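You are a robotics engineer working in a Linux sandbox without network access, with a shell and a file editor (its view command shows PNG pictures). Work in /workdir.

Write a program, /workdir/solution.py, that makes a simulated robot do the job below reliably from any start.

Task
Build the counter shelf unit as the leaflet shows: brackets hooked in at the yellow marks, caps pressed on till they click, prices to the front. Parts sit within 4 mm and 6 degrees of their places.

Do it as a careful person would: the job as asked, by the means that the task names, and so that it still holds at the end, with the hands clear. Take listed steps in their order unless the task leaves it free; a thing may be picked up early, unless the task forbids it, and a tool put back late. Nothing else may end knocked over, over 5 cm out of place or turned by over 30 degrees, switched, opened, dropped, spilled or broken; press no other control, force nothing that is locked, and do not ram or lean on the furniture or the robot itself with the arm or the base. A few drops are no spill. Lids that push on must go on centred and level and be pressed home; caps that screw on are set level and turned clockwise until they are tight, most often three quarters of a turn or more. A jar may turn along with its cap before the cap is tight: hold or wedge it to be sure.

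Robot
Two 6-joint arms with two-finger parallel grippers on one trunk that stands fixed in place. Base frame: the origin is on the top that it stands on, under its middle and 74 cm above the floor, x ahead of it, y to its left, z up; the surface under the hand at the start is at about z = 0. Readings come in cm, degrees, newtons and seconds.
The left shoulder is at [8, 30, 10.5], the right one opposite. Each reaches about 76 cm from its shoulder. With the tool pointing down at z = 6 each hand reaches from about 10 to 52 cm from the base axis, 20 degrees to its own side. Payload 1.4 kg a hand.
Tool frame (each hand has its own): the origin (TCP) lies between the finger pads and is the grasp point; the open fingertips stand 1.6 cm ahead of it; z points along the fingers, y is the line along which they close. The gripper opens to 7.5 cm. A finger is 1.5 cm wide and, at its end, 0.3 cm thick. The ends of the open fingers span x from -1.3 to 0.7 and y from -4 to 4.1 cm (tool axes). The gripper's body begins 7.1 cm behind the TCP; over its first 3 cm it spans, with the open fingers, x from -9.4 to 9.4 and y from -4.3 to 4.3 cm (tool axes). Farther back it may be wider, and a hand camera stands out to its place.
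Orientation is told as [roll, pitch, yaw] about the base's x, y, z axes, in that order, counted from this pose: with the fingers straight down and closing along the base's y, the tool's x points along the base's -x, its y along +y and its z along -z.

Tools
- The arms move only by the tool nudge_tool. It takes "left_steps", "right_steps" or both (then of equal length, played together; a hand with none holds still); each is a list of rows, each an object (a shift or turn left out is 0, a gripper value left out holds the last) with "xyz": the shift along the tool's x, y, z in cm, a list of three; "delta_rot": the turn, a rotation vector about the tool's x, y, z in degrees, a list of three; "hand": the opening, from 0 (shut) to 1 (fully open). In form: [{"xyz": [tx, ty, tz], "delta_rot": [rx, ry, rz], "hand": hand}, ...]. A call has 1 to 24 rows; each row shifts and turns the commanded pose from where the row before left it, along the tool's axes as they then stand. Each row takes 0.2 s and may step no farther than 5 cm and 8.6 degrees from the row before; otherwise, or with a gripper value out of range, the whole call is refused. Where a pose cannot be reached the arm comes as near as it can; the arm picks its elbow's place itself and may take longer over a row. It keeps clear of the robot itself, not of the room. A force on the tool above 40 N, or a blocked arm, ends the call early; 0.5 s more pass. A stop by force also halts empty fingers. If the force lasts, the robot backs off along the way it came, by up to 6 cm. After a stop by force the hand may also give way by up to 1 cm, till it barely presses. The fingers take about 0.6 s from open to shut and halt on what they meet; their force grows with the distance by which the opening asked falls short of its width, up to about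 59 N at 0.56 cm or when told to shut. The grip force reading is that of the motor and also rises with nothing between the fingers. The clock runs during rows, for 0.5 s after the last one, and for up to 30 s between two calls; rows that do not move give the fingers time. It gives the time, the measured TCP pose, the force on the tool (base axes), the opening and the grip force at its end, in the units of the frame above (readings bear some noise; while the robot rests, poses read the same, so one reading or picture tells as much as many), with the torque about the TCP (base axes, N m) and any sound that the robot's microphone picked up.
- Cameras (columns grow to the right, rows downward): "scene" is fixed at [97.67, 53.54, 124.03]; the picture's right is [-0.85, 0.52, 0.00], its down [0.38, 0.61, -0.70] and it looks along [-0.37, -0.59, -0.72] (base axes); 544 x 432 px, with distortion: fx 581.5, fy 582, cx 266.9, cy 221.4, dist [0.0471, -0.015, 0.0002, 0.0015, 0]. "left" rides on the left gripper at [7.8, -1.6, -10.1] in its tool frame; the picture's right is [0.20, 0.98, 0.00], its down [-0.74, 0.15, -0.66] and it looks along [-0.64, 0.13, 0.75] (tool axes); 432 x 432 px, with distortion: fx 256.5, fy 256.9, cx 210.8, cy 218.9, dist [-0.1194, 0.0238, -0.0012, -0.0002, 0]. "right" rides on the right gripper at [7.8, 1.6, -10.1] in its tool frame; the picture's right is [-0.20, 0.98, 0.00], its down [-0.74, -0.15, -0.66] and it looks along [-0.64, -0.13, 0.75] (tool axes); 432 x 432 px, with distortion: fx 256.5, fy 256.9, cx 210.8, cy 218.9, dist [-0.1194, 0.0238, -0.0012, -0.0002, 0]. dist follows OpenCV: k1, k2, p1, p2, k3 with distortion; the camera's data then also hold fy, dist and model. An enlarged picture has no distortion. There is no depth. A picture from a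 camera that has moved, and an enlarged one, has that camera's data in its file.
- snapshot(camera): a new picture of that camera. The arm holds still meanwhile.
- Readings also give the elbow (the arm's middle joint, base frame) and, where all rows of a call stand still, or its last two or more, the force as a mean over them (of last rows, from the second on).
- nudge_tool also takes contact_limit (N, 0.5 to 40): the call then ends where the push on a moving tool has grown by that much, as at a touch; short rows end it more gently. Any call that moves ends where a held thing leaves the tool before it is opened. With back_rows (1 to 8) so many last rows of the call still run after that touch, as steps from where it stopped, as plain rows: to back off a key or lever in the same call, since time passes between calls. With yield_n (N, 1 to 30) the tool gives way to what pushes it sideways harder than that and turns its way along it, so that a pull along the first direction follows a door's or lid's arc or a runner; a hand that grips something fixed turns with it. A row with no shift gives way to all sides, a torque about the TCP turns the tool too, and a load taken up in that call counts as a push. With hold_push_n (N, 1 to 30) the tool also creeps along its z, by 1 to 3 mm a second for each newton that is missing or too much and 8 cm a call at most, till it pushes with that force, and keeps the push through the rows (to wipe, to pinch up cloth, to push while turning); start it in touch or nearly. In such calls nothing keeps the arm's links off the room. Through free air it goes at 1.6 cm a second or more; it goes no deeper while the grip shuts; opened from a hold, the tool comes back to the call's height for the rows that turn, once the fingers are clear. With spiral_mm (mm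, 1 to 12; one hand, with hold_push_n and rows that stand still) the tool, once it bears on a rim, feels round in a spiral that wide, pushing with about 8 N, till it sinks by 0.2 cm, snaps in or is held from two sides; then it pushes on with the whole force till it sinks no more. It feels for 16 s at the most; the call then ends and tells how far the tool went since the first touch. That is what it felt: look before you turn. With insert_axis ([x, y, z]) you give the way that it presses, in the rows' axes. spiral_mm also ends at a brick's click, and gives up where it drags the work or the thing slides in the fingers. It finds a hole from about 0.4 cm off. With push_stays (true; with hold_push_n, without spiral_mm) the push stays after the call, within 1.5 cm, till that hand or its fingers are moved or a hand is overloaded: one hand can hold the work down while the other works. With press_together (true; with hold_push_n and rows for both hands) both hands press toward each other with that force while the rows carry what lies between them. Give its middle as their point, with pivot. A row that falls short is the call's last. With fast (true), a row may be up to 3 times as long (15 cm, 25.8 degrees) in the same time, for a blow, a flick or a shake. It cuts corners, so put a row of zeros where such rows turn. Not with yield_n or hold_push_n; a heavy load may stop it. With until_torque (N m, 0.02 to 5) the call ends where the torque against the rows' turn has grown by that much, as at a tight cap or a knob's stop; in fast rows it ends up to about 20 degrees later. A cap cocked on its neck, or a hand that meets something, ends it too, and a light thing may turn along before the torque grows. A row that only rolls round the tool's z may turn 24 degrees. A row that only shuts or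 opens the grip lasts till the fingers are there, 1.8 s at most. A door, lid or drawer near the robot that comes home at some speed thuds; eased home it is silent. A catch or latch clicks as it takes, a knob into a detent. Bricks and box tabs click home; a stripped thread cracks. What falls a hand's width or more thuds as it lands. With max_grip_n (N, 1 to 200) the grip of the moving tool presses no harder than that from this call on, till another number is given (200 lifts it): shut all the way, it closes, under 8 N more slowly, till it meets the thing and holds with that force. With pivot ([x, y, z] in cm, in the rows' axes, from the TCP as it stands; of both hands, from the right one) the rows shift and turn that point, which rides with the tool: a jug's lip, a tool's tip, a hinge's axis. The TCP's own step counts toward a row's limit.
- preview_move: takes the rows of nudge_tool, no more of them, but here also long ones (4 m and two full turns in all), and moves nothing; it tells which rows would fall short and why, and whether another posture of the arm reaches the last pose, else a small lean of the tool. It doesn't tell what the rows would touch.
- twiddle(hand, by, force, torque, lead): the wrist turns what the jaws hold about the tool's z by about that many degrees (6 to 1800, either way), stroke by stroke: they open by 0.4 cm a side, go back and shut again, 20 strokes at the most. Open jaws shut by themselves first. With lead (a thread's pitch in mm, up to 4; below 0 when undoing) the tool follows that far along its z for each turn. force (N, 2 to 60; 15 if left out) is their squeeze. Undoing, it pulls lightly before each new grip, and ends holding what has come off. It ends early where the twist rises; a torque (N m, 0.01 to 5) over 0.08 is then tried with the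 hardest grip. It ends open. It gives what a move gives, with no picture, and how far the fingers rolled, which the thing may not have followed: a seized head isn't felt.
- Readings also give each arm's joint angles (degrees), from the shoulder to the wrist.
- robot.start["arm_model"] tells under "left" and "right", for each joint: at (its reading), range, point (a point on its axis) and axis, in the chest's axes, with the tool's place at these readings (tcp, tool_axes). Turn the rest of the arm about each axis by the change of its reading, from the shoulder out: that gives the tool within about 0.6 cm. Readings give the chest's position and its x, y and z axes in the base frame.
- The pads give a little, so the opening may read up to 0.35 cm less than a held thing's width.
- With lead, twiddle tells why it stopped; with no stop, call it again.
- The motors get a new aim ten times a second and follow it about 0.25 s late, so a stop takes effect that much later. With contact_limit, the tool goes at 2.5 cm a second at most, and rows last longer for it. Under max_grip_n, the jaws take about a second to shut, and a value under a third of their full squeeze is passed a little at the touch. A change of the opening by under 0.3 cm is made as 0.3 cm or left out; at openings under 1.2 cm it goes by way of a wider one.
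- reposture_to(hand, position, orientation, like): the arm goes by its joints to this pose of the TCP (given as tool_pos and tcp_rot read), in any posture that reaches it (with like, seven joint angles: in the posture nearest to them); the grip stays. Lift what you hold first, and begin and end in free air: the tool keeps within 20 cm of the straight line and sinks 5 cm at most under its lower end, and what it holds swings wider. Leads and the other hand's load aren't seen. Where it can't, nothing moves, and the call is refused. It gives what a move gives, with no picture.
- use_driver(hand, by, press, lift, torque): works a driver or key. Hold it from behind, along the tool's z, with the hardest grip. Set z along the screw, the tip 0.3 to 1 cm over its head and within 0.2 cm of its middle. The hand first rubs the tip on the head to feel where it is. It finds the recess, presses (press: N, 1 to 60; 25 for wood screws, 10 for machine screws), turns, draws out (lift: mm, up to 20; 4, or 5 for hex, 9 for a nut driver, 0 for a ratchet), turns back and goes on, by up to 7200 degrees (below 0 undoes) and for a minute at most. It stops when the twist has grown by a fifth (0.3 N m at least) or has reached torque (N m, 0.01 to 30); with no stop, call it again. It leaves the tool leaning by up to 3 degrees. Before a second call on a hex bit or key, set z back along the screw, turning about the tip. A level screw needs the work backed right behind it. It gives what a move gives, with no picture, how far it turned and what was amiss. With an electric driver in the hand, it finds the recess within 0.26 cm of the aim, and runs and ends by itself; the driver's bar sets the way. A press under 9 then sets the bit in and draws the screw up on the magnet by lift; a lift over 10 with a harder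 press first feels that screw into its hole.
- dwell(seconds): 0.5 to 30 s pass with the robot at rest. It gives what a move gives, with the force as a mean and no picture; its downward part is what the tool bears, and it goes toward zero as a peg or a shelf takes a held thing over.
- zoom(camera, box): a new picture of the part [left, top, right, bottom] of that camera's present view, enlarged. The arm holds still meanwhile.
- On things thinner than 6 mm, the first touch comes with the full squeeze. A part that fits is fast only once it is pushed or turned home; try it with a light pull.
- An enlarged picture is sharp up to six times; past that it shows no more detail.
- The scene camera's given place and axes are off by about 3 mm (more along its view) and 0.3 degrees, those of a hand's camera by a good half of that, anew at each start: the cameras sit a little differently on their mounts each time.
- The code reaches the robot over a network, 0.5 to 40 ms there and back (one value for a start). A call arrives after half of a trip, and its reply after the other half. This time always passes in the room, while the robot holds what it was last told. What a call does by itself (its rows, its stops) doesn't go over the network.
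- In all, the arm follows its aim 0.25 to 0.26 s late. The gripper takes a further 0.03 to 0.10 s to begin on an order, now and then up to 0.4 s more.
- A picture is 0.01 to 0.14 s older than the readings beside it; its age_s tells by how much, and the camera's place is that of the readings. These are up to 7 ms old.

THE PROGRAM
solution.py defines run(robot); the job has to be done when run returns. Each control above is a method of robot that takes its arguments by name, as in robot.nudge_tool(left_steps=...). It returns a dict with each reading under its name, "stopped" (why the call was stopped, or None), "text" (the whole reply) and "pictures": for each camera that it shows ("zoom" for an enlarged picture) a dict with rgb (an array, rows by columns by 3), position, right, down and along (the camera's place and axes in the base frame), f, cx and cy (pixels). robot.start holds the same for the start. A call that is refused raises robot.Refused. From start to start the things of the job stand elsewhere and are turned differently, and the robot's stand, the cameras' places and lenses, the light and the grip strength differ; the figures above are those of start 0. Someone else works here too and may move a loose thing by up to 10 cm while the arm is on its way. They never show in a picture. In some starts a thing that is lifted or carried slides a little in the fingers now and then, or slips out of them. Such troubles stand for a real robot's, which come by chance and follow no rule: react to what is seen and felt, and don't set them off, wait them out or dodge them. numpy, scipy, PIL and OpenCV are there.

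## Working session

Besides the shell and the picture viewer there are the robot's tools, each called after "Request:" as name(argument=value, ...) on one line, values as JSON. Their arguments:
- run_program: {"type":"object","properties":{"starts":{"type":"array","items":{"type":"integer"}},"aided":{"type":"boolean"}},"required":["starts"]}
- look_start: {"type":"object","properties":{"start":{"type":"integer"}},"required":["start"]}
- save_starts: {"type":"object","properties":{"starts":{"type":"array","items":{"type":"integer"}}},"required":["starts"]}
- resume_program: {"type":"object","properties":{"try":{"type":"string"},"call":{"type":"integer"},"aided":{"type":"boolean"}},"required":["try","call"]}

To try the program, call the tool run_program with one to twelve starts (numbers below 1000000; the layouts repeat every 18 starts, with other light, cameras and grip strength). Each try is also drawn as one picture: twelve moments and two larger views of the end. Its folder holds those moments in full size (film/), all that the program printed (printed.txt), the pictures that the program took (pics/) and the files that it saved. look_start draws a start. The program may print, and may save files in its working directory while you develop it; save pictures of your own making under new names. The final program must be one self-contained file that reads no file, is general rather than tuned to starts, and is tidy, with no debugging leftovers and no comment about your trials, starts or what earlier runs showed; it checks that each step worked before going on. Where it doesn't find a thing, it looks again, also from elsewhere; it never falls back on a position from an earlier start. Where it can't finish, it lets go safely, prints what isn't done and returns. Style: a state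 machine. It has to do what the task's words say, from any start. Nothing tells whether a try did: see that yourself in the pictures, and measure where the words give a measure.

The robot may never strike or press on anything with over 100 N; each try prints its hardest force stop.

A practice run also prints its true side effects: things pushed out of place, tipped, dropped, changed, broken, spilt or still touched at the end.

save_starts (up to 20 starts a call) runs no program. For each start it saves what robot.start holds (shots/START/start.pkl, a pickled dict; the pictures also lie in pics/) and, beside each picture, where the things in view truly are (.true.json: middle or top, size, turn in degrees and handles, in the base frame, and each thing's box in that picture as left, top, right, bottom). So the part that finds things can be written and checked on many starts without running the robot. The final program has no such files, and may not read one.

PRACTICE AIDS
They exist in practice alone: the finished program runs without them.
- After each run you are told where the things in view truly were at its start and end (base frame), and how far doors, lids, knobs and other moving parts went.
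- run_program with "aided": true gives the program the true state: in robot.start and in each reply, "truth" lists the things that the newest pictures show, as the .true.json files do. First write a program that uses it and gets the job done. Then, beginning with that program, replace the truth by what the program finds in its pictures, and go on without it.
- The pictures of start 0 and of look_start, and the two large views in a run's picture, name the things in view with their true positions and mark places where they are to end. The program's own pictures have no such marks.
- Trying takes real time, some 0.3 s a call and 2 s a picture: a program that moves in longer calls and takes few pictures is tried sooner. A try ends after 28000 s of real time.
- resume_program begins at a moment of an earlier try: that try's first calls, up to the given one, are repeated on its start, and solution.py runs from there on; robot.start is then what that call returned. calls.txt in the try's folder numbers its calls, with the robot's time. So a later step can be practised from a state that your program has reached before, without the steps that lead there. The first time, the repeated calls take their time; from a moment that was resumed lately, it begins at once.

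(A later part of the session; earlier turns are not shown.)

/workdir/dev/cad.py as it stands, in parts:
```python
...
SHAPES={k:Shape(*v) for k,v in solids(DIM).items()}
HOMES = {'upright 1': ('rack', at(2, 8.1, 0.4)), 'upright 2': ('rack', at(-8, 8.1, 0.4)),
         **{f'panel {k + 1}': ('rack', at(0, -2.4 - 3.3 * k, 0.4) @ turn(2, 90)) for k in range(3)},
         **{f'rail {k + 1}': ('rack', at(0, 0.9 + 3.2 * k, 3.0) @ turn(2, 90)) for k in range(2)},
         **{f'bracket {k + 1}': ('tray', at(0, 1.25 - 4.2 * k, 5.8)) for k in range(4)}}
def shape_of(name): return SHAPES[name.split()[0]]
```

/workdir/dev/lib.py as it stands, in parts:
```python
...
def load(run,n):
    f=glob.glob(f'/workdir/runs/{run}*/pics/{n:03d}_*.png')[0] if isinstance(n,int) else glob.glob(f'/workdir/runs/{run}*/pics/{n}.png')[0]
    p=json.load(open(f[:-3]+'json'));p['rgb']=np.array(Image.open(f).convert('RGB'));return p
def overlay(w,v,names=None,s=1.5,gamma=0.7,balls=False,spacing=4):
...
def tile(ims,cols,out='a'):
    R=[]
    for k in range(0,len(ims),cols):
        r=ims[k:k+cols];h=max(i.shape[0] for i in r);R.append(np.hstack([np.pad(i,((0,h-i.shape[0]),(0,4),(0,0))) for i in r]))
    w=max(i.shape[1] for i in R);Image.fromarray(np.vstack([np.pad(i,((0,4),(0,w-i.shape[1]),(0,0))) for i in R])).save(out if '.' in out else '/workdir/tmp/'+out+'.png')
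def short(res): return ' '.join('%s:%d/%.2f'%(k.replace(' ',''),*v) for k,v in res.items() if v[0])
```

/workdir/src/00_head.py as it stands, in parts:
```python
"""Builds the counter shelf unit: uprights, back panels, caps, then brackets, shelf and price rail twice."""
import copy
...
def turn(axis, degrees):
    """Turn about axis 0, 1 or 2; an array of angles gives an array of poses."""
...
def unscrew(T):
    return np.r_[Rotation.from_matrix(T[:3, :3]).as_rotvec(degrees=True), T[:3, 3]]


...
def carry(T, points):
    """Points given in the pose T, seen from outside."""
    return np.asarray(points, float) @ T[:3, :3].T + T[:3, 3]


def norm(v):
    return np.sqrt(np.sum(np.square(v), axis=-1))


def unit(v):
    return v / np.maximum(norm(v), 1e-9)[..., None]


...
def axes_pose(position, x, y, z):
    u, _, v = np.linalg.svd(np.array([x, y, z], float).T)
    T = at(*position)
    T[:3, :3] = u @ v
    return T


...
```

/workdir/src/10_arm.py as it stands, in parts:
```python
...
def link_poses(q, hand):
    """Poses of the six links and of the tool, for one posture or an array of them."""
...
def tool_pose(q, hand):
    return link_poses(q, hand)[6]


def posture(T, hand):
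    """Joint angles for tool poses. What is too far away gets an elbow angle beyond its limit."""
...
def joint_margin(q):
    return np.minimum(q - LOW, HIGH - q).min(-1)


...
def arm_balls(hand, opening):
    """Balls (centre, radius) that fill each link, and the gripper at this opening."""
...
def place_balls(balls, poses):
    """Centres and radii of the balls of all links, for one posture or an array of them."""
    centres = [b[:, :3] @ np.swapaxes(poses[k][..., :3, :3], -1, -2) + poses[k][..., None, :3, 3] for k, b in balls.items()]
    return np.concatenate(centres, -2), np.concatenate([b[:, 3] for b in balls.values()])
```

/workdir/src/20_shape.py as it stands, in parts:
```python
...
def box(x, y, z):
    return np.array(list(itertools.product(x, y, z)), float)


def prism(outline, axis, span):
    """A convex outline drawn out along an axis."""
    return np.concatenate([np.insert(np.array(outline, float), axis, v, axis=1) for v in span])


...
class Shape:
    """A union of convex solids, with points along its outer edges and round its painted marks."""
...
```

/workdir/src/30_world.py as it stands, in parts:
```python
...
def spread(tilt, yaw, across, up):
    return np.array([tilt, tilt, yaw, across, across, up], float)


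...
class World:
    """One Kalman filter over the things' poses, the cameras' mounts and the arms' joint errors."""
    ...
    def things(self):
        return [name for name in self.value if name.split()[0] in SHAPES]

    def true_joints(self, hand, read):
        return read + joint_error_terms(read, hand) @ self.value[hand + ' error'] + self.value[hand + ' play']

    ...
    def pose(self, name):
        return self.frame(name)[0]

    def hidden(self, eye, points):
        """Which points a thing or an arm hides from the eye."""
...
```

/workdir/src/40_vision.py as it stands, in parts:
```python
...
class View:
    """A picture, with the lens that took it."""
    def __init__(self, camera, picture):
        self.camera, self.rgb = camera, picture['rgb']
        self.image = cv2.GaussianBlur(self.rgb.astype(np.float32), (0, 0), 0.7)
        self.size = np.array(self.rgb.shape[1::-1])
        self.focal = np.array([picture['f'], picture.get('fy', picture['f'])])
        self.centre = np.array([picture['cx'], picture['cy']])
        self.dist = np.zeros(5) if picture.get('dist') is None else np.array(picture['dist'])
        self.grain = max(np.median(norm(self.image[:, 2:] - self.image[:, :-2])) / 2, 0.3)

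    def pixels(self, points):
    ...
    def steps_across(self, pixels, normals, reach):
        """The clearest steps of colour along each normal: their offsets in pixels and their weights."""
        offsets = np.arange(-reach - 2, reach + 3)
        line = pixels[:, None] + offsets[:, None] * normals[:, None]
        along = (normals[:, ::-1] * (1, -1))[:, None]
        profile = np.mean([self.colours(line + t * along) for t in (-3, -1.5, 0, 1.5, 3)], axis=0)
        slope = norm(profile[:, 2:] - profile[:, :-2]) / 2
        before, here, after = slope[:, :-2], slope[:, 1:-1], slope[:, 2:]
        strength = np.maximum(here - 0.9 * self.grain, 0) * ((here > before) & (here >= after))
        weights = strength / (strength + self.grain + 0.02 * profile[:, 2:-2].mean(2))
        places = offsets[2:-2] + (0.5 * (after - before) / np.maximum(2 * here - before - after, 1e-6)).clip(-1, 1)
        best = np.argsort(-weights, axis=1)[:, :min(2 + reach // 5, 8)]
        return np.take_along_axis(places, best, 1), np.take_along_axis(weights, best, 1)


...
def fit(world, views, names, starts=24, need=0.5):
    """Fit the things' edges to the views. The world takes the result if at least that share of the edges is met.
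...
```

View /workdir/tmp/a.png

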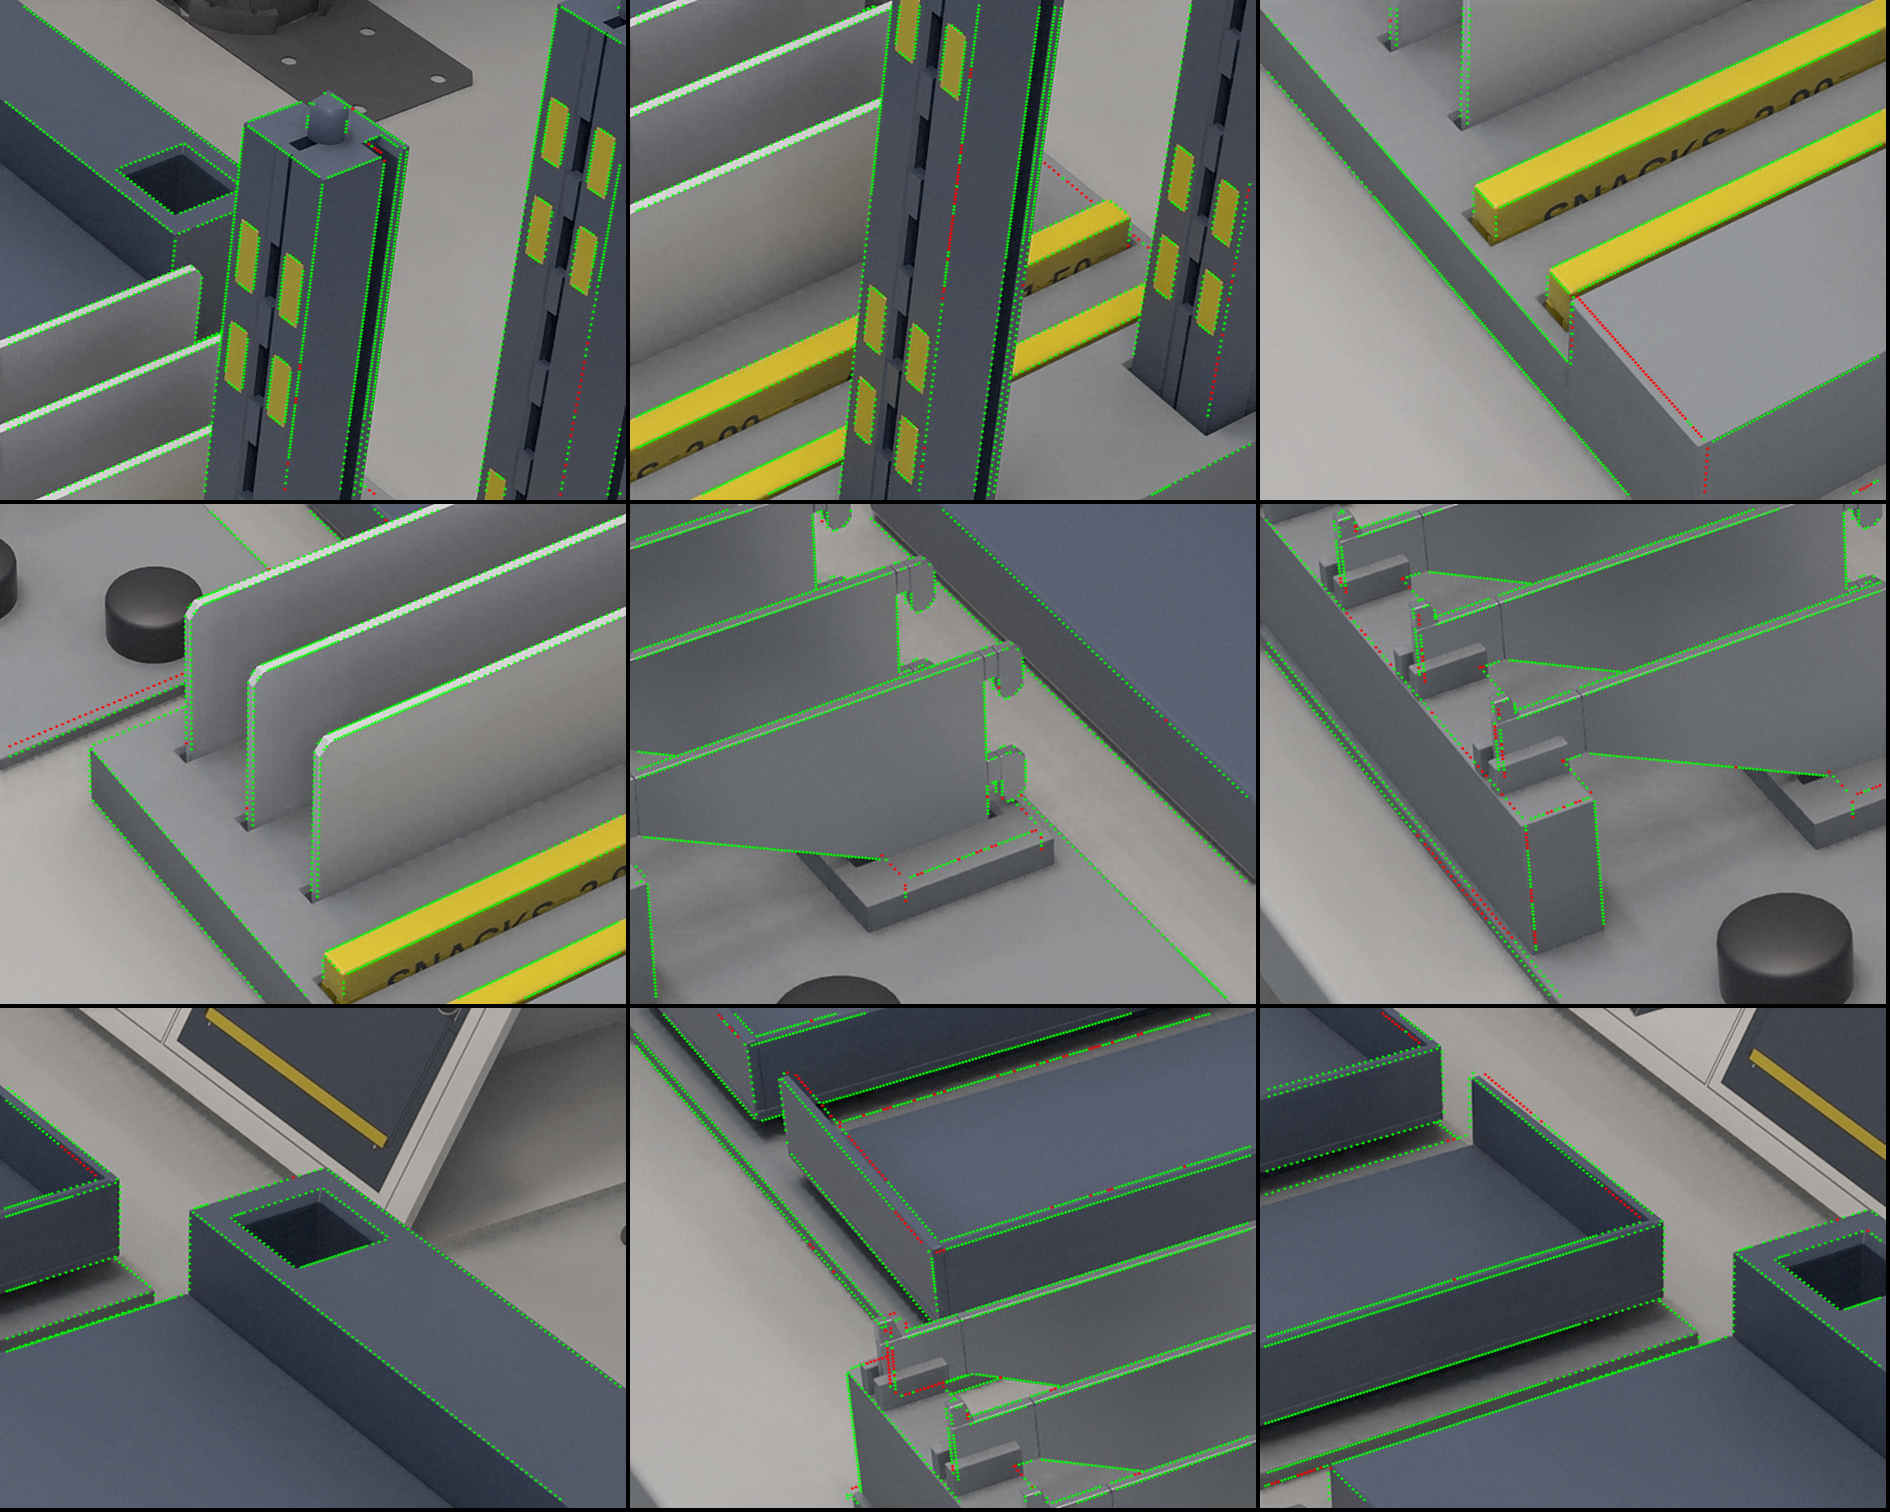

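```bash
cd /workdir && python - <<'E'
import re
s=open('src/40_vision.py').read()
s=s.replace("""        self.grain = max(np.median(norm(self.image[:, 2:] - self.image[:, :-2])) / 2, 0.3)
""","""        smooth = cv2.blur(self.image, (1, 7))
        self.grain = max(np.median(norm(smooth[:, 2:] - smooth[:, :-2])) / 2, 0.15)
""")
s=s.replace("here - 0.9 * self.grain","here - 2.5 * self.grain").replace("strength + self.grain + 0.02 * profile","strength + 2 * self.grain + 0.01 * profile")
open('src/40_vision.py','w').write(s)
E
cat > src/50_plan.py <<'E'


# ---------------------------------------------------------------- keeping clear

def fill_with_balls(shape, T):
    """Balls that fill a shape in the pose T."""
    balls = []
    for low, high in shape.blocks:
        radius = (high - low).min() / 2
        rows = [np.linspace(a + radius, b - radius, int((b - a - 2 * radius) / 1.8 + 1.99)) for a, b in zip(low, high)]
        balls += [(*centre, radius) for centre in carry(T, box(*rows))]
    return np.array(balls)


class Space:
    """The room as one arm meets it, with what that hand carries."""

    def __init__(self, world, hand, opening=None, load=None, ignore=(), poses=None):
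        self.hand = hand
        self.balls = arm_balls(hand, world.opening[hand] if opening is None else opening)
        held = [name for name in world.things() if world.parent[name] == hand]
        self.load = [fill_with_balls(shape_of(name), world.value[name]) for name in held if name not in ignore]
        self.load += [] if load is None else [load]
        self.balls[6] = np.concatenate([self.balls[6]] + self.load)
        poses = {**{name: world.pose(name) for name in world.things() if name not in held}, **(poses or {})}
        self.things = [(shape_of(name), inv(T)) for name, T in poses.items() if name not in ignore]
        other = next(h for h in SIDE if h != hand)
        self.other = place_balls(arm_balls(other, 7.5), link_poses(world.true_joints(other, world.joints[other]), other))

    def clearance(self, q, enough=4.0):
        """The least gap, up to enough, for each of the postures."""
        centres, radii = place_balls(self.balls, link_poses(np.atleast_2d(q), self.hand))
        gaps = np.minimum(centres[..., 2] - radii, enough)
        for shape, back in self.things:
            local = carry(back, centres)
            near = np.nonzero((np.abs(local - shape.middle) - (shape.high - shape.middle)).max(2) - radii < gaps)
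            points = local[near]
            for low, high in shape.blocks:
                out = np.maximum(low - points, points - high)
                gaps[near] = np.minimum(gaps[near], norm(out.clip(0)) + out.max(1).clip(None, 0) - radii[near[1]])
        upper, gripper = len(self.balls[1]), len(self.balls[6])
        own = norm(centres[:, :upper:2, None] - centres[:, None, -gripper:]) - radii[:upper:2, None] - radii[-gripper:]
        big = self.other[1] > 1.2
        other = norm(centres[:, ::2, None] - self.other[0][big][::2]) - radii[::2, None] - self.other[1][big][::2] - 3
        return np.minimum.reduce([gaps.min(1), own.min((1, 2)) - 0.5, other.min((1, 2))])

    def route(self, start, goal, wanted=2.5):
        """Postures from start to goal with straight, clear ways between them, or None."""
        ends = np.array([start, goal])
        at_ends = self.clearance(ends) - 0.15

        def advance(a, b):
            way = np.linspace(a, b, int(np.abs(b - a).max() / 2) + 2)
            need = np.minimum((at_ends + 0.04 * np.abs(way[:, None] - ends).max(2)).min(1), wanted)
            for k in range(0, len(way), 16):
                blocked = np.flatnonzero(self.clearance(way[k:k + 16], wanted) < need[k:k + 16])
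                if len(blocked):
                    return way[max(k + blocked[0] - 2, 0)], False
            return b, True

        if advance(start, goal)[1]:
            return [start, goal]
        trees = [[(start, None)], [(goal, None)]]
        for attempt in range(1200):
            aim = (ends[attempt // 2 % 2] + RNG.normal(size=6) * RNG.choice([10, 25, 50])).clip(LOW + 6, HIGH - 6)
            for tree in trees[::1 if attempt % 2 else -1]:
                node = min(tree, key=lambda n: norm(n[0] - aim))
                aim, arrived = advance(node[0], aim)
                if not arrived and norm(aim - node[0]) < 1:
                    break
                tree.append((aim, node))
            if arrived:
                break
        else:
            return None
        path = []
        for node in (trees[1][-1][1], trees[0][-1]):
            while node:
                path.append(node[0])
                node = node[1]
            path.reverse()
        for _ in range(60):
            if len(path) < 3:
                break
            i, j = sorted(RNG.choice(len(path) - 1, 2, replace=False))
            a, b = (path[k] + RNG.random() * (path[k + 1] - path[k]) for k in (i, j))
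            if advance(a, b)[1]:
                path[i + 1:j + 1] = [a, b]
        return path
E
cat > src/60_motion.py <<'E'


# ---------------------------------------------------------------- moving and looking

class Trouble(Exception):
    """A step did not go as it should."""


def read_joints(reply, hand):
    j, s = reply[hand + '_joint angles'], -SIDE[hand]
    return np.array([s * j[0], j[1], j[3], j[4], s * (j[5] - 90), s * j[6]])


class Rig:
    """The robot's controls, in terms of joint angles, and the world's record of where the arms are."""

    def __init__(self, robot):
        self.robot, self.world, self.order = robot, World(), {}
        scene = robot.start['pictures']['scene']
        self.world.put('scene camera', axes_pose(*(scene[k] for k in ('position', 'right', 'down', 'along'))),
                       spread(0.3, 0.3, 0.3, 0.6))
        self.lens = {camera: View(camera + ' camera', picture) for camera, picture in robot.start['pictures'].items()}
        for hand in SIDE:
            self.world.put(hand + ' error', JOINT_ERROR, JOINT_ERROR_SPREAD)
            self.world.put(hand + ' play', np.zeros(6), PLAY)
            self.world.put(hand + ' camera', HAND_CAMERA[hand], spread(0.2, 0.2, 0.15, 0.25), hand)
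            self.world.joints[hand] = self.order[hand] = read_joints(robot.start, hand)
        self.take(robot.start)

    def take(self, reply):
        self.reply = reply
        for hand in SIDE:
            q = read_joints(reply, hand)
            if np.abs(q - self.world.joints[hand]).max() > 0.15:
                self.world.put(hand + ' play', np.zeros(6), PLAY)
            self.world.joints[hand], self.world.opening[hand] = q, reply[hand + '_opening']
        return reply

    def anchor(self, hand, q):
        """Order a posture close by outright, so that the rows after it count from a known pose."""
        T, s = tool_pose(q, hand), -SIDE[hand]
        angles = Rotation.from_matrix((T @ DOWN)[:3, :3]).as_euler('xyz', degrees=True)
        like = np.array([s * q[0], q[1], 0, q[2], q[3], s * q[4] + 90, s * q[5]])
        self.take(self.robot.reposture_to(hand=hand, position=T[:3, 3].tolist(), orientation=angles.tolist(), like=like.tolist()))
        self.order[hand] = q

    def play(self, hand, postures, **options):
        """One row for each of the ordered postures."""
        for k in range(0, len(postures), 24):
            batch = np.clip(postures[k:k + 24], LOW + 0.3, HIGH - 0.3)
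            poses = tool_pose(np.vstack([self.order[hand], batch]), hand)
            steps = [unscrew(inv(a) @ b).tolist() for a, b in zip(poses, poses[1:])]
            rows = [{'delta_rot': step[:3], 'xyz': step[3:]} for step in steps]
            self.take(self.robot.nudge_tool(**{hand + '_steps': rows}, **options))
            self.order[hand] = batch[-1]
            if self.reply['stopped']:
                raise Trouble(f'the {hand} arm was stopped: {self.reply["stopped"]}')

    def follow(self, hand, path, pace=1.0):
        """Order the postures of a path, in rows of at most pace times 3 cm and 7 degrees."""
        path = [self.order[hand], *path]
        fine = np.concatenate([np.linspace(a, b, int(np.abs(b - a).max() * 2) + 2) for a, b in zip(path, path[1:])])
        poses = tool_pose(fine, hand)
        turns = np.degrees(norm((poses[1:, :3, :3] - poses[:-1, :3, :3]).reshape(-1, 9)) / np.sqrt(2))
        lengths = np.maximum.reduce([norm(np.diff(poses[:, :3, 3], axis=0)) / 3, turns / 7, np.abs(np.diff(fine, axis=0)).max(1) / 8])
        rows = np.r_[0, np.cumsum(lengths / pace + 1e-9)]
        times = np.linspace(0, rows[-1], int(rows[-1]) + 2)[1:]
        self.play(hand, np.stack([np.interp(times, rows, column) for column in fine.T], 1))

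    def snapshot(self, camera):
        return View(camera + ' camera', self.robot.snapshot(camera=camera)['pictures'][camera])

    def zoom(self, camera, points, rim=10):
        """An enlarged view of the points."""
        lens = self.lens[camera]
        pixels = lens.pixels(carry(inv(self.world.pose(camera + ' camera')), points)).clip(0, lens.size)
        low, high = pixels.min(0) - rim, pixels.max(0) + rim
        half = lens.size / 2 * np.clip(((high - low) / lens.size).max(), 1 / 6, 0.99)
        middle = np.clip((low + high) / 2, half, lens.size - 1 - half)
        corners = [int(v) for v in np.r_[middle - half, middle + half]]
        return View(camera + ' camera', self.robot.zoom(camera=camera, box=corners)['pictures']['zoom'])
E
cat > dev/aid.py <<'E'
# development only: a world from the true places
from lib import *
KIND={'shelf unit base':'base','slotted upright':'upright','back panel':'panel','shelf bracket':'bracket','small shelf':'shelf','price rail':'rail','post cap':'cap'}
def truth_things(start):
    out=[]
    for c in ('scene','left','right'):
        for t in json.load(open(f'/workdir/shots/{start%18}/pics/000_{c}.true.json'))['things']:
            if t['name'] in KIND and not any(u['centre']==t['centre'] for u in out): out.append(t)
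    return out
def from_truth(w,start):
    T={}
    for t in truth_things(start): T.setdefault(KIND[t['name']],[]).append(at(*t['centre'][:2])@turn(2,t['yaw']-90))
    for k in T: T[k].sort(key=lambda M:-M[1,3])
    w.put('base',T['base'][0],spread(0,.3,.05,0))
    w.put('rack',T['panel'][-1]@turn(2,-90)@at(0,9),spread(0,.3,.1,0))
    w.put('tray',T['bracket'][-1]@at(-5,11.35),spread(0,.3,.1,0))
    for n,(par,H) in HOMES.items(): w.put(n,H,spread(1,.3,.05,.02),par)
    for k,M in enumerate(T['shelf']): w.put(f'shelf {k+1}',M@at(z=1.5),spread(0.2,.3,.05,0.1))
    w.put('board',T['shelf'][1]@turn(2,-90)@at(0,5.7),spread(0,1,.4,0))
    for k,M in enumerate(T.get('cap',[])): w.put(f'cap {k+1}',M@at(z=.5),spread(0,0,.1,0.1))
def lookq(rig,h,space,tgt,dist,rng,n=3000,margin=7,clear=4):
    d=unit(rng.normal(size=(n,3)));d[:,2]=np.abs(d[:,2]);eye=tgt+d*dist
    x=unit(np.cross(d,rng.normal(size=(n,3))));T=np.tile(np.eye(4),(n,1,1));T[:,:3,0]=x;T[:,:3,2]=-d;T[:,:3,1]=np.cross(-d,x);T[:,:3,3]=eye
    q=posture(T@turn(0,-20)@inv(HAND_CAMERA[h]),h);q=q[joint_margin(q)>margin][:200]
    if len(q): q=q[space.clearance(q,clear)>=clear]
    return q
E
cat > dev/t.py <<'E'
from aid import *
ims=[]
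for st in (3,6,5,7,8,1):
    s=pickle.load(open(f'/workdir/shots/{st}/start.pkl','rb'))
    rig=Rig(type('R',(),{'start':s}));w=rig.world;from_truth(w,st);v=rig.lens['scene']
    print(short(fit(w,[v],w.things())))
    ims.append(overlay(w,v,s=1.7,balls=st in(3,5),spacing=12));pickle.dump((w,v),open(f'/workdir/tmp/w{st}.pkl','wb'))
tile(ims[:4],2)
E
cd dev && python t.py
```

```text
base:110/0.95 rack:53/0.94 tray:86/0.92 upright1:36/0.75 upright2:47/0.94 panel1:17/1.00 panel2:18/1.00 panel3:20/1.00 rail2:11/0.91 bracket1:17/0.94 bracket2:17/1.00 bracket3:17/1.00 bracket4:18/0.94 shelf1:88/0.98 shelf2:89/0.98 board:50/0.96 cap1:38/0.97 cap2:34/1.00
base:110/0.95 rack:44/0.95 tray:83/0.95 upright1:50/0.98 upright2:54/0.76 panel1:17/1.00 panel2:19/1.00 panel3:23/1.00 rail2:9/1.00 bracket1:20/0.80 bracket2:20/0.95 bracket3:22/1.00 bracket4:22/0.91 shelf1:100/1.00 shelf2:148/0.93 board:79/0.86 cap1:38/0.97 cap2:10/1.00
base:70/0.94 rack:82/0.98 tray:69/0.93 upright1:91/0.95 upright2:91/0.95 panel1:26/1.00 panel2:30/0.97 panel3:30/0.97 rail1:22/1.00 rail2:21/1.00 bracket1:12/1.00 bracket2:11/1.00 bracket3:12/1.00 bracket4:12/0.75 shelf1:37/0.68 shelf2:62/0.94 board:25/1.00 cap1:38/0.95 cap2:38/0.97
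base:75/0.95 rack:73/0.99 tray:73/0.93 upright1:56/0.96 upright2:65/0.97 panel1:24/0.96 panel2:25/1.00 panel3:25/1.00 rail1:21/1.00 rail2:18/1.00 bracket1:16/0.94 bracket2:13/1.00 bracket3:14/1.00 bracket4:10/0.90 shelf1:44/0.98 shelf2:64/1.00 board:36/1.00 cap1:38/1.00 cap2:38/1.00
base:33/1.00 rack:62/0.98 tray:43/0.95 upright1:54/0.91 upright2:53/0.92 panel1:16/1.00 panel2:13/1.00 panel3:17/1.00 rail1:14/1.00 rail2:14/1.00 bracket1:10/1.00 bracket2:8/1.00 bracket3:6/1.00 bracket4:8/0.88 shelf1:26/0.77 shelf2:46/1.00 board:23/1.00 cap1:38/0.97 cap2:38/0.95
base:48/0.85 rack:36/0.97 tray:34/0.88 upright1:34/0.97 upright2:34/0.97 panel1:10/1.00 panel2:12/1.00 panel3:13/0.92 rail1:10/1.00 rail2:5/1.00 bracket1:11/1.00 bracket2:10/1.00 bracket3:10/1.00 bracket4:11/1.00 shelf1:31/0.71 shelf2:43/0.95 board:18/0.94 cap1:19/1.00 cap2:26/1.00
```

View /workdir/tmp/a.png

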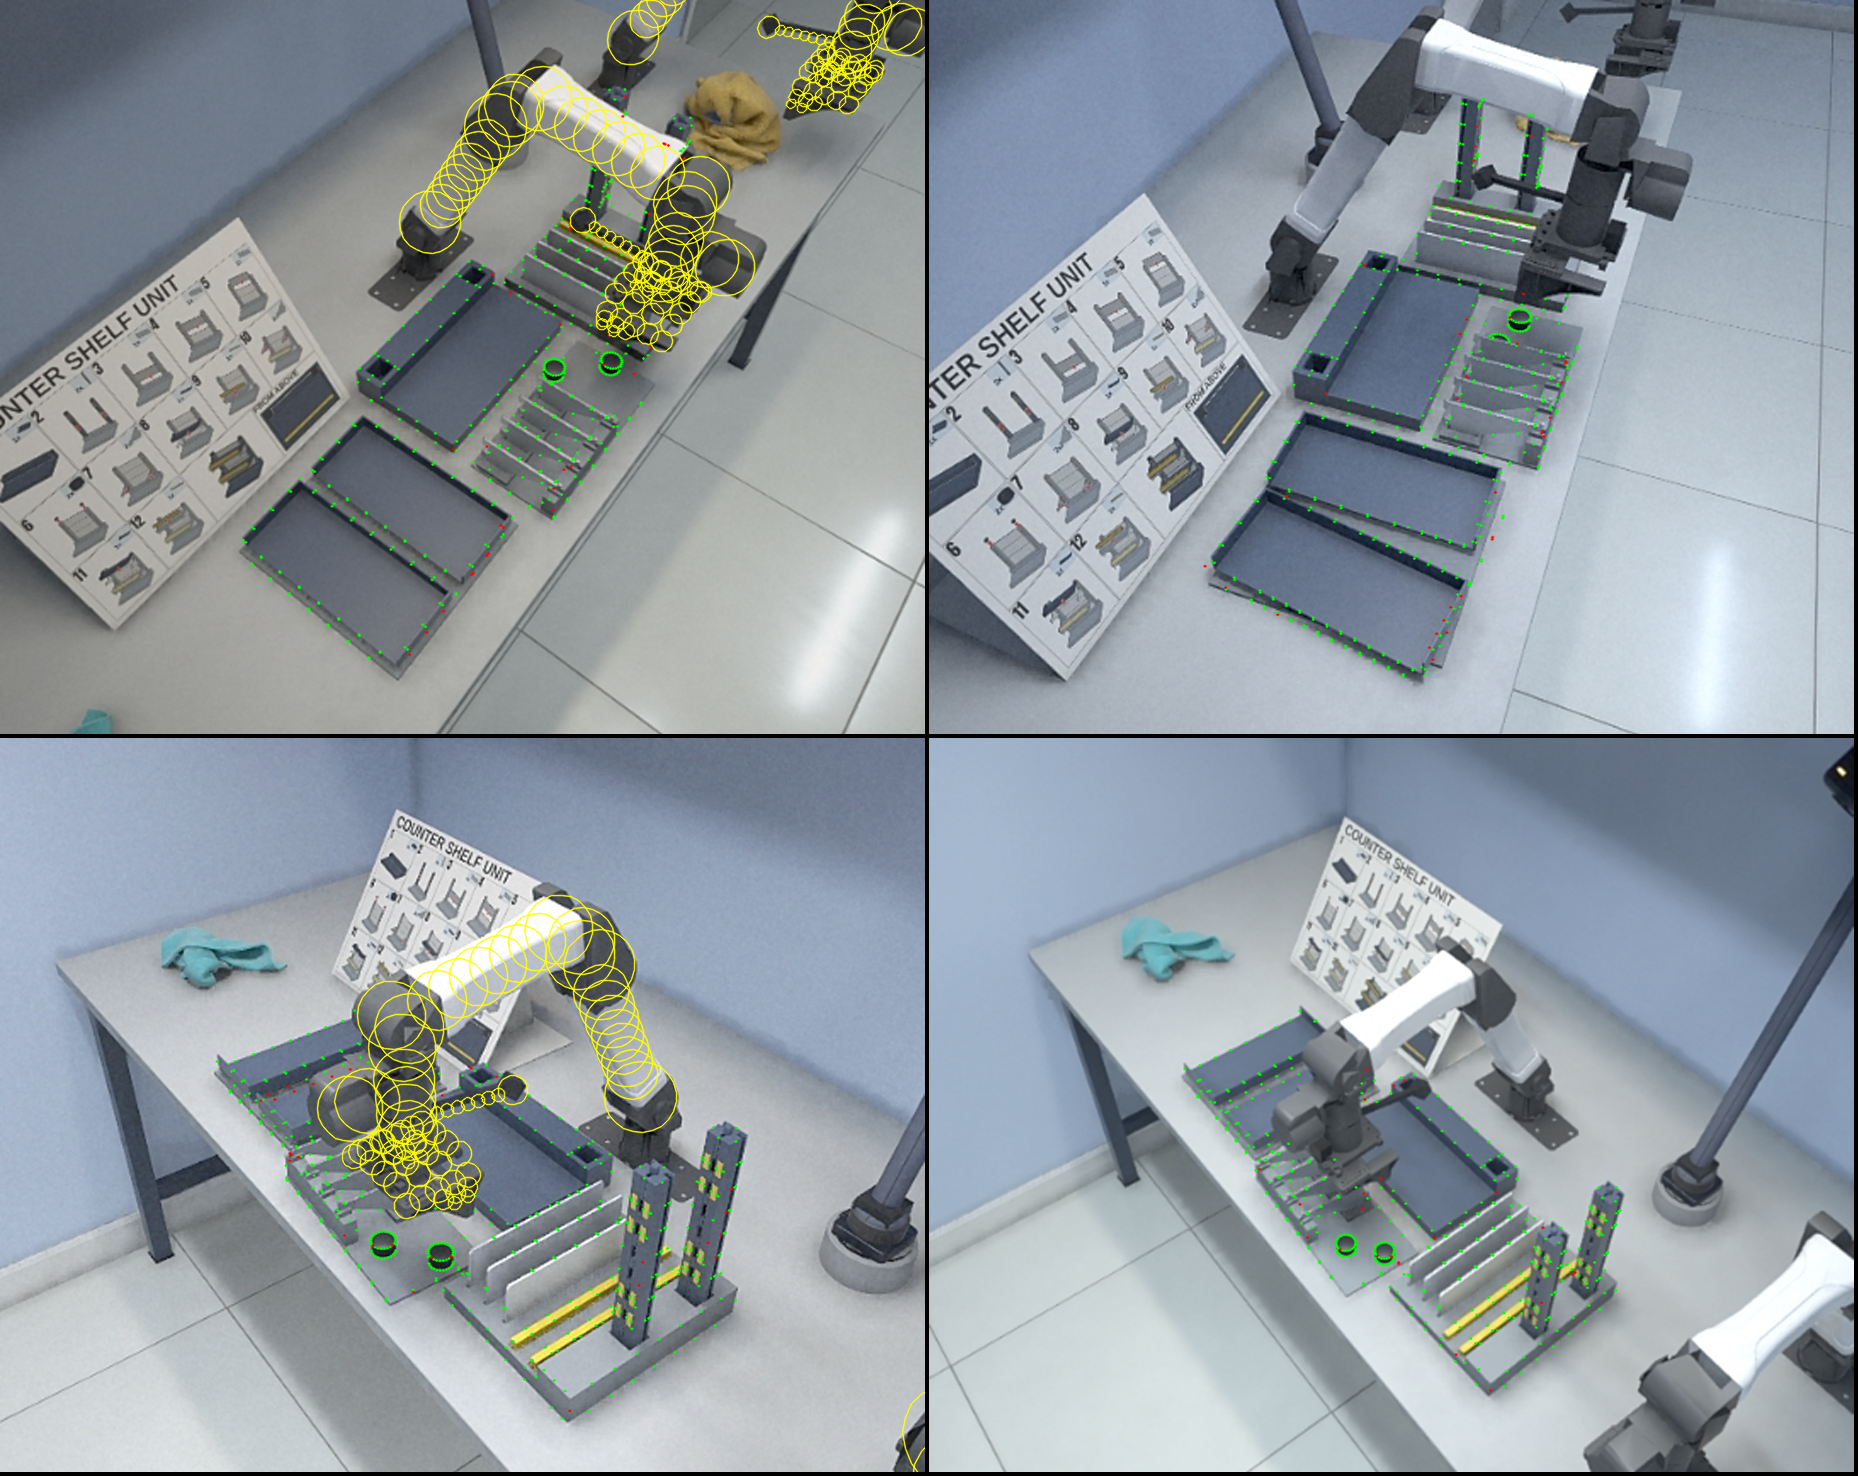

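```bash
cd /workdir/dev && cat > t.py <<'E'
from aid import *
from scipy.optimize import least_squares
W={st:pickle.load(open(f'/workdir/tmp/w{st}.pkl','rb')) for st in (3,6,5,7)}
B0={3:(22.8,-41.5),5:(22.8,-41.5),6:(22.8,-36.5),7:(27.8,-31.5)}
def tri(obs,z=None):
    def f(x): return np.concatenate([W[s][1].pixels(carry(inv(W[s][0].pose('scene camera'))@at(*B0[s]),x))-np.array(u)/1.7 for s,u in obs.items()]+([[10*(x[2]-z)]] if z is not None else []))
    r=least_squares(f,np.zeros(3));print(r.x,r.fun)
tri({3:(239,219),6:(215,195),7:(573,184)});tri({3:(352,403),6:(352,396)},0);tri({3:(110,629),6:(135,680),5:(332,237),7:(361,225)});tri({5:(398,72),7:(416,79)});tri({5:(571,304)},0)
for u in [(58,228),(345,130),(285,228),(160,205),(925,385),(415,110)]: tri({5:u},0)
E
python t.py
```

```text
[-24.49 -13.7   26.5 ] [ 1.39 -6.86 -5.15  0.97 -7.69  7.6 ]
[ -8.51 -14.56   0.04] [ 0.85 -3.8   0.07  4.07  0.43]
[-10.36 -56.25   0.75] [-0.63 -8.04  3.72  7.06  4.9  -2.54 -3.62 -1.39]
[-26.53 -58.41  25.4 ] [ 3.54 -0.19 -3.88  0.26]
[-28.08 -15.22  -0.  ] [-0.  0. -0.]
[ 28.46 -89.17   0.  ] [0. 0. 0.]
[-35.71 -95.37   0.  ] [0. 0. 0.]
[ -4.   -64.91  -0.  ] [-0.  0. -0.]
[ 10.26 -86.66  -0.  ] [-0. -0. -0.]
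[-53.42  30.49  -0.  ] [ 0.  0. -0.]
[-54.03 -95.28   0.  ] [0. 0. 0.]
```

```bash
cd /workdir && cat >> dev/cad.py <<'E'
SHAPES['leaflet']=Shape([prism([(0,0),(-16,26),(-16.5,25.7),(-0.7,0)],1,(-21.5,21.5))],blocks=[box((-20,0.5-2*k),(-22,22),(0,3.3*k+3.3)) for k in range(8)])
SHAPES['pole']=Shape([box((-2,2),(-2,2),(0,90)),box((-5,5),(-5,5),(0,9))])
SHAPES['cloth']=Shape([box((-15,15),(0,30),(0,11))])
SHAPES['wall']=Shape([box((-5,0),(-150,150),(0,100))])
E
python - <<'E'
s=open('/workdir/dev/aid.py').read()
s=s.replace("def lookq","""    K=w.pose('rack')@at(-8.7,-26.6);K=at(*K[:2,3])
    for n,M in dict(leaflet=K@at(-9.5,-36),pole=at(),cloth=K@at(10,62),wall=K@at(-52)).items(): w.put(n,M,np.zeros(6))
def kit(w): return [n for n in w.things() if n not in ('leaflet','pole','cloth','wall')]
def lookq""")
open('/workdir/dev/aid.py','w').write(s)
E
cat > solution.py <<'E'
import sys;sys.path.insert(0,'/workdir/dev')
from aid import *
def which(robot):
    p=robot.start['pictures']['scene']['position']
    return min(range(18),key=lambda s:norm(p-pickle.load(open(f'/workdir/shots/{s}/start.pkl','rb'))['pictures']['scene']['position']))
def run(robot):
    st=which(robot);rig=Rig(robot);w=rig.world;from_truth(w,st);rng=np.random.default_rng(st);log=[]
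    park={'right':np.array([-10,-20,70,60,0,0.]),'left':np.array([20,-20,70,60,0,0.])}
    for h in SIDE:
        rig.anchor(h,w.joints[h]+(0,-6,0,0,0,0));rig.follow(h,[park[h]])
    def rec(v,h=None): log.append(dict(v=v,q={k:x.copy() for k,x in w.joints.items()},order=dict(rig.order),op=dict(w.opening)));v.image=None
    for n in ('base','rack','tray','shelf 1','shelf 2','upright 1','upright 2','panel 2'): rec(rig.zoom('scene',carry(w.pose(n),shape_of(n).bounds)))
    for h,N in (('right',44),('left',22)):
        for k in range(N):
            sp=Space(w,h);t0=time.time()
            for _ in range(50):
                n=rng.choice(kit(w));S=shape_of(n);tgt=carry(w.pose(n),S.corners[rng.integers(len(S.corners))]);tgt[2]=max(tgt[2],3)
                Q=lookq(rig,h,sp,tgt,rng.uniform(14,40),rng,clear=3.5)
                Q=[q for q in Q[:6] if not w.hidden((tool_pose(q,h)@HAND_CAMERA[h])[:3,3],tgt[None]+(0,0,3))[0]]
                path=Q and sp.route(rig.order[h],Q[0],3)
                if path: break
            t1=time.time()
            try: rig.follow(h,path)
            except Trouble as e: print(e);rig.anchor(h,w.joints[h]);continue
            rig.take(robot.dwell(seconds=0.5))
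            if k<6: print(h,n,len(path),'%.1f %.1f'%(t1-t0,time.time()-t1),w.joints[h]-Q[0])
            rec(rig.snapshot(h));rec(rig.zoom(h,tgt+box((-3,3),(-3,3),(-2,2))))
        rig.follow(h,Space(w,h).route(rig.order[h],park[h],3))
    pickle.dump((st,log),open('log.pkl','wb'))
E
```

```text
(no output)
```

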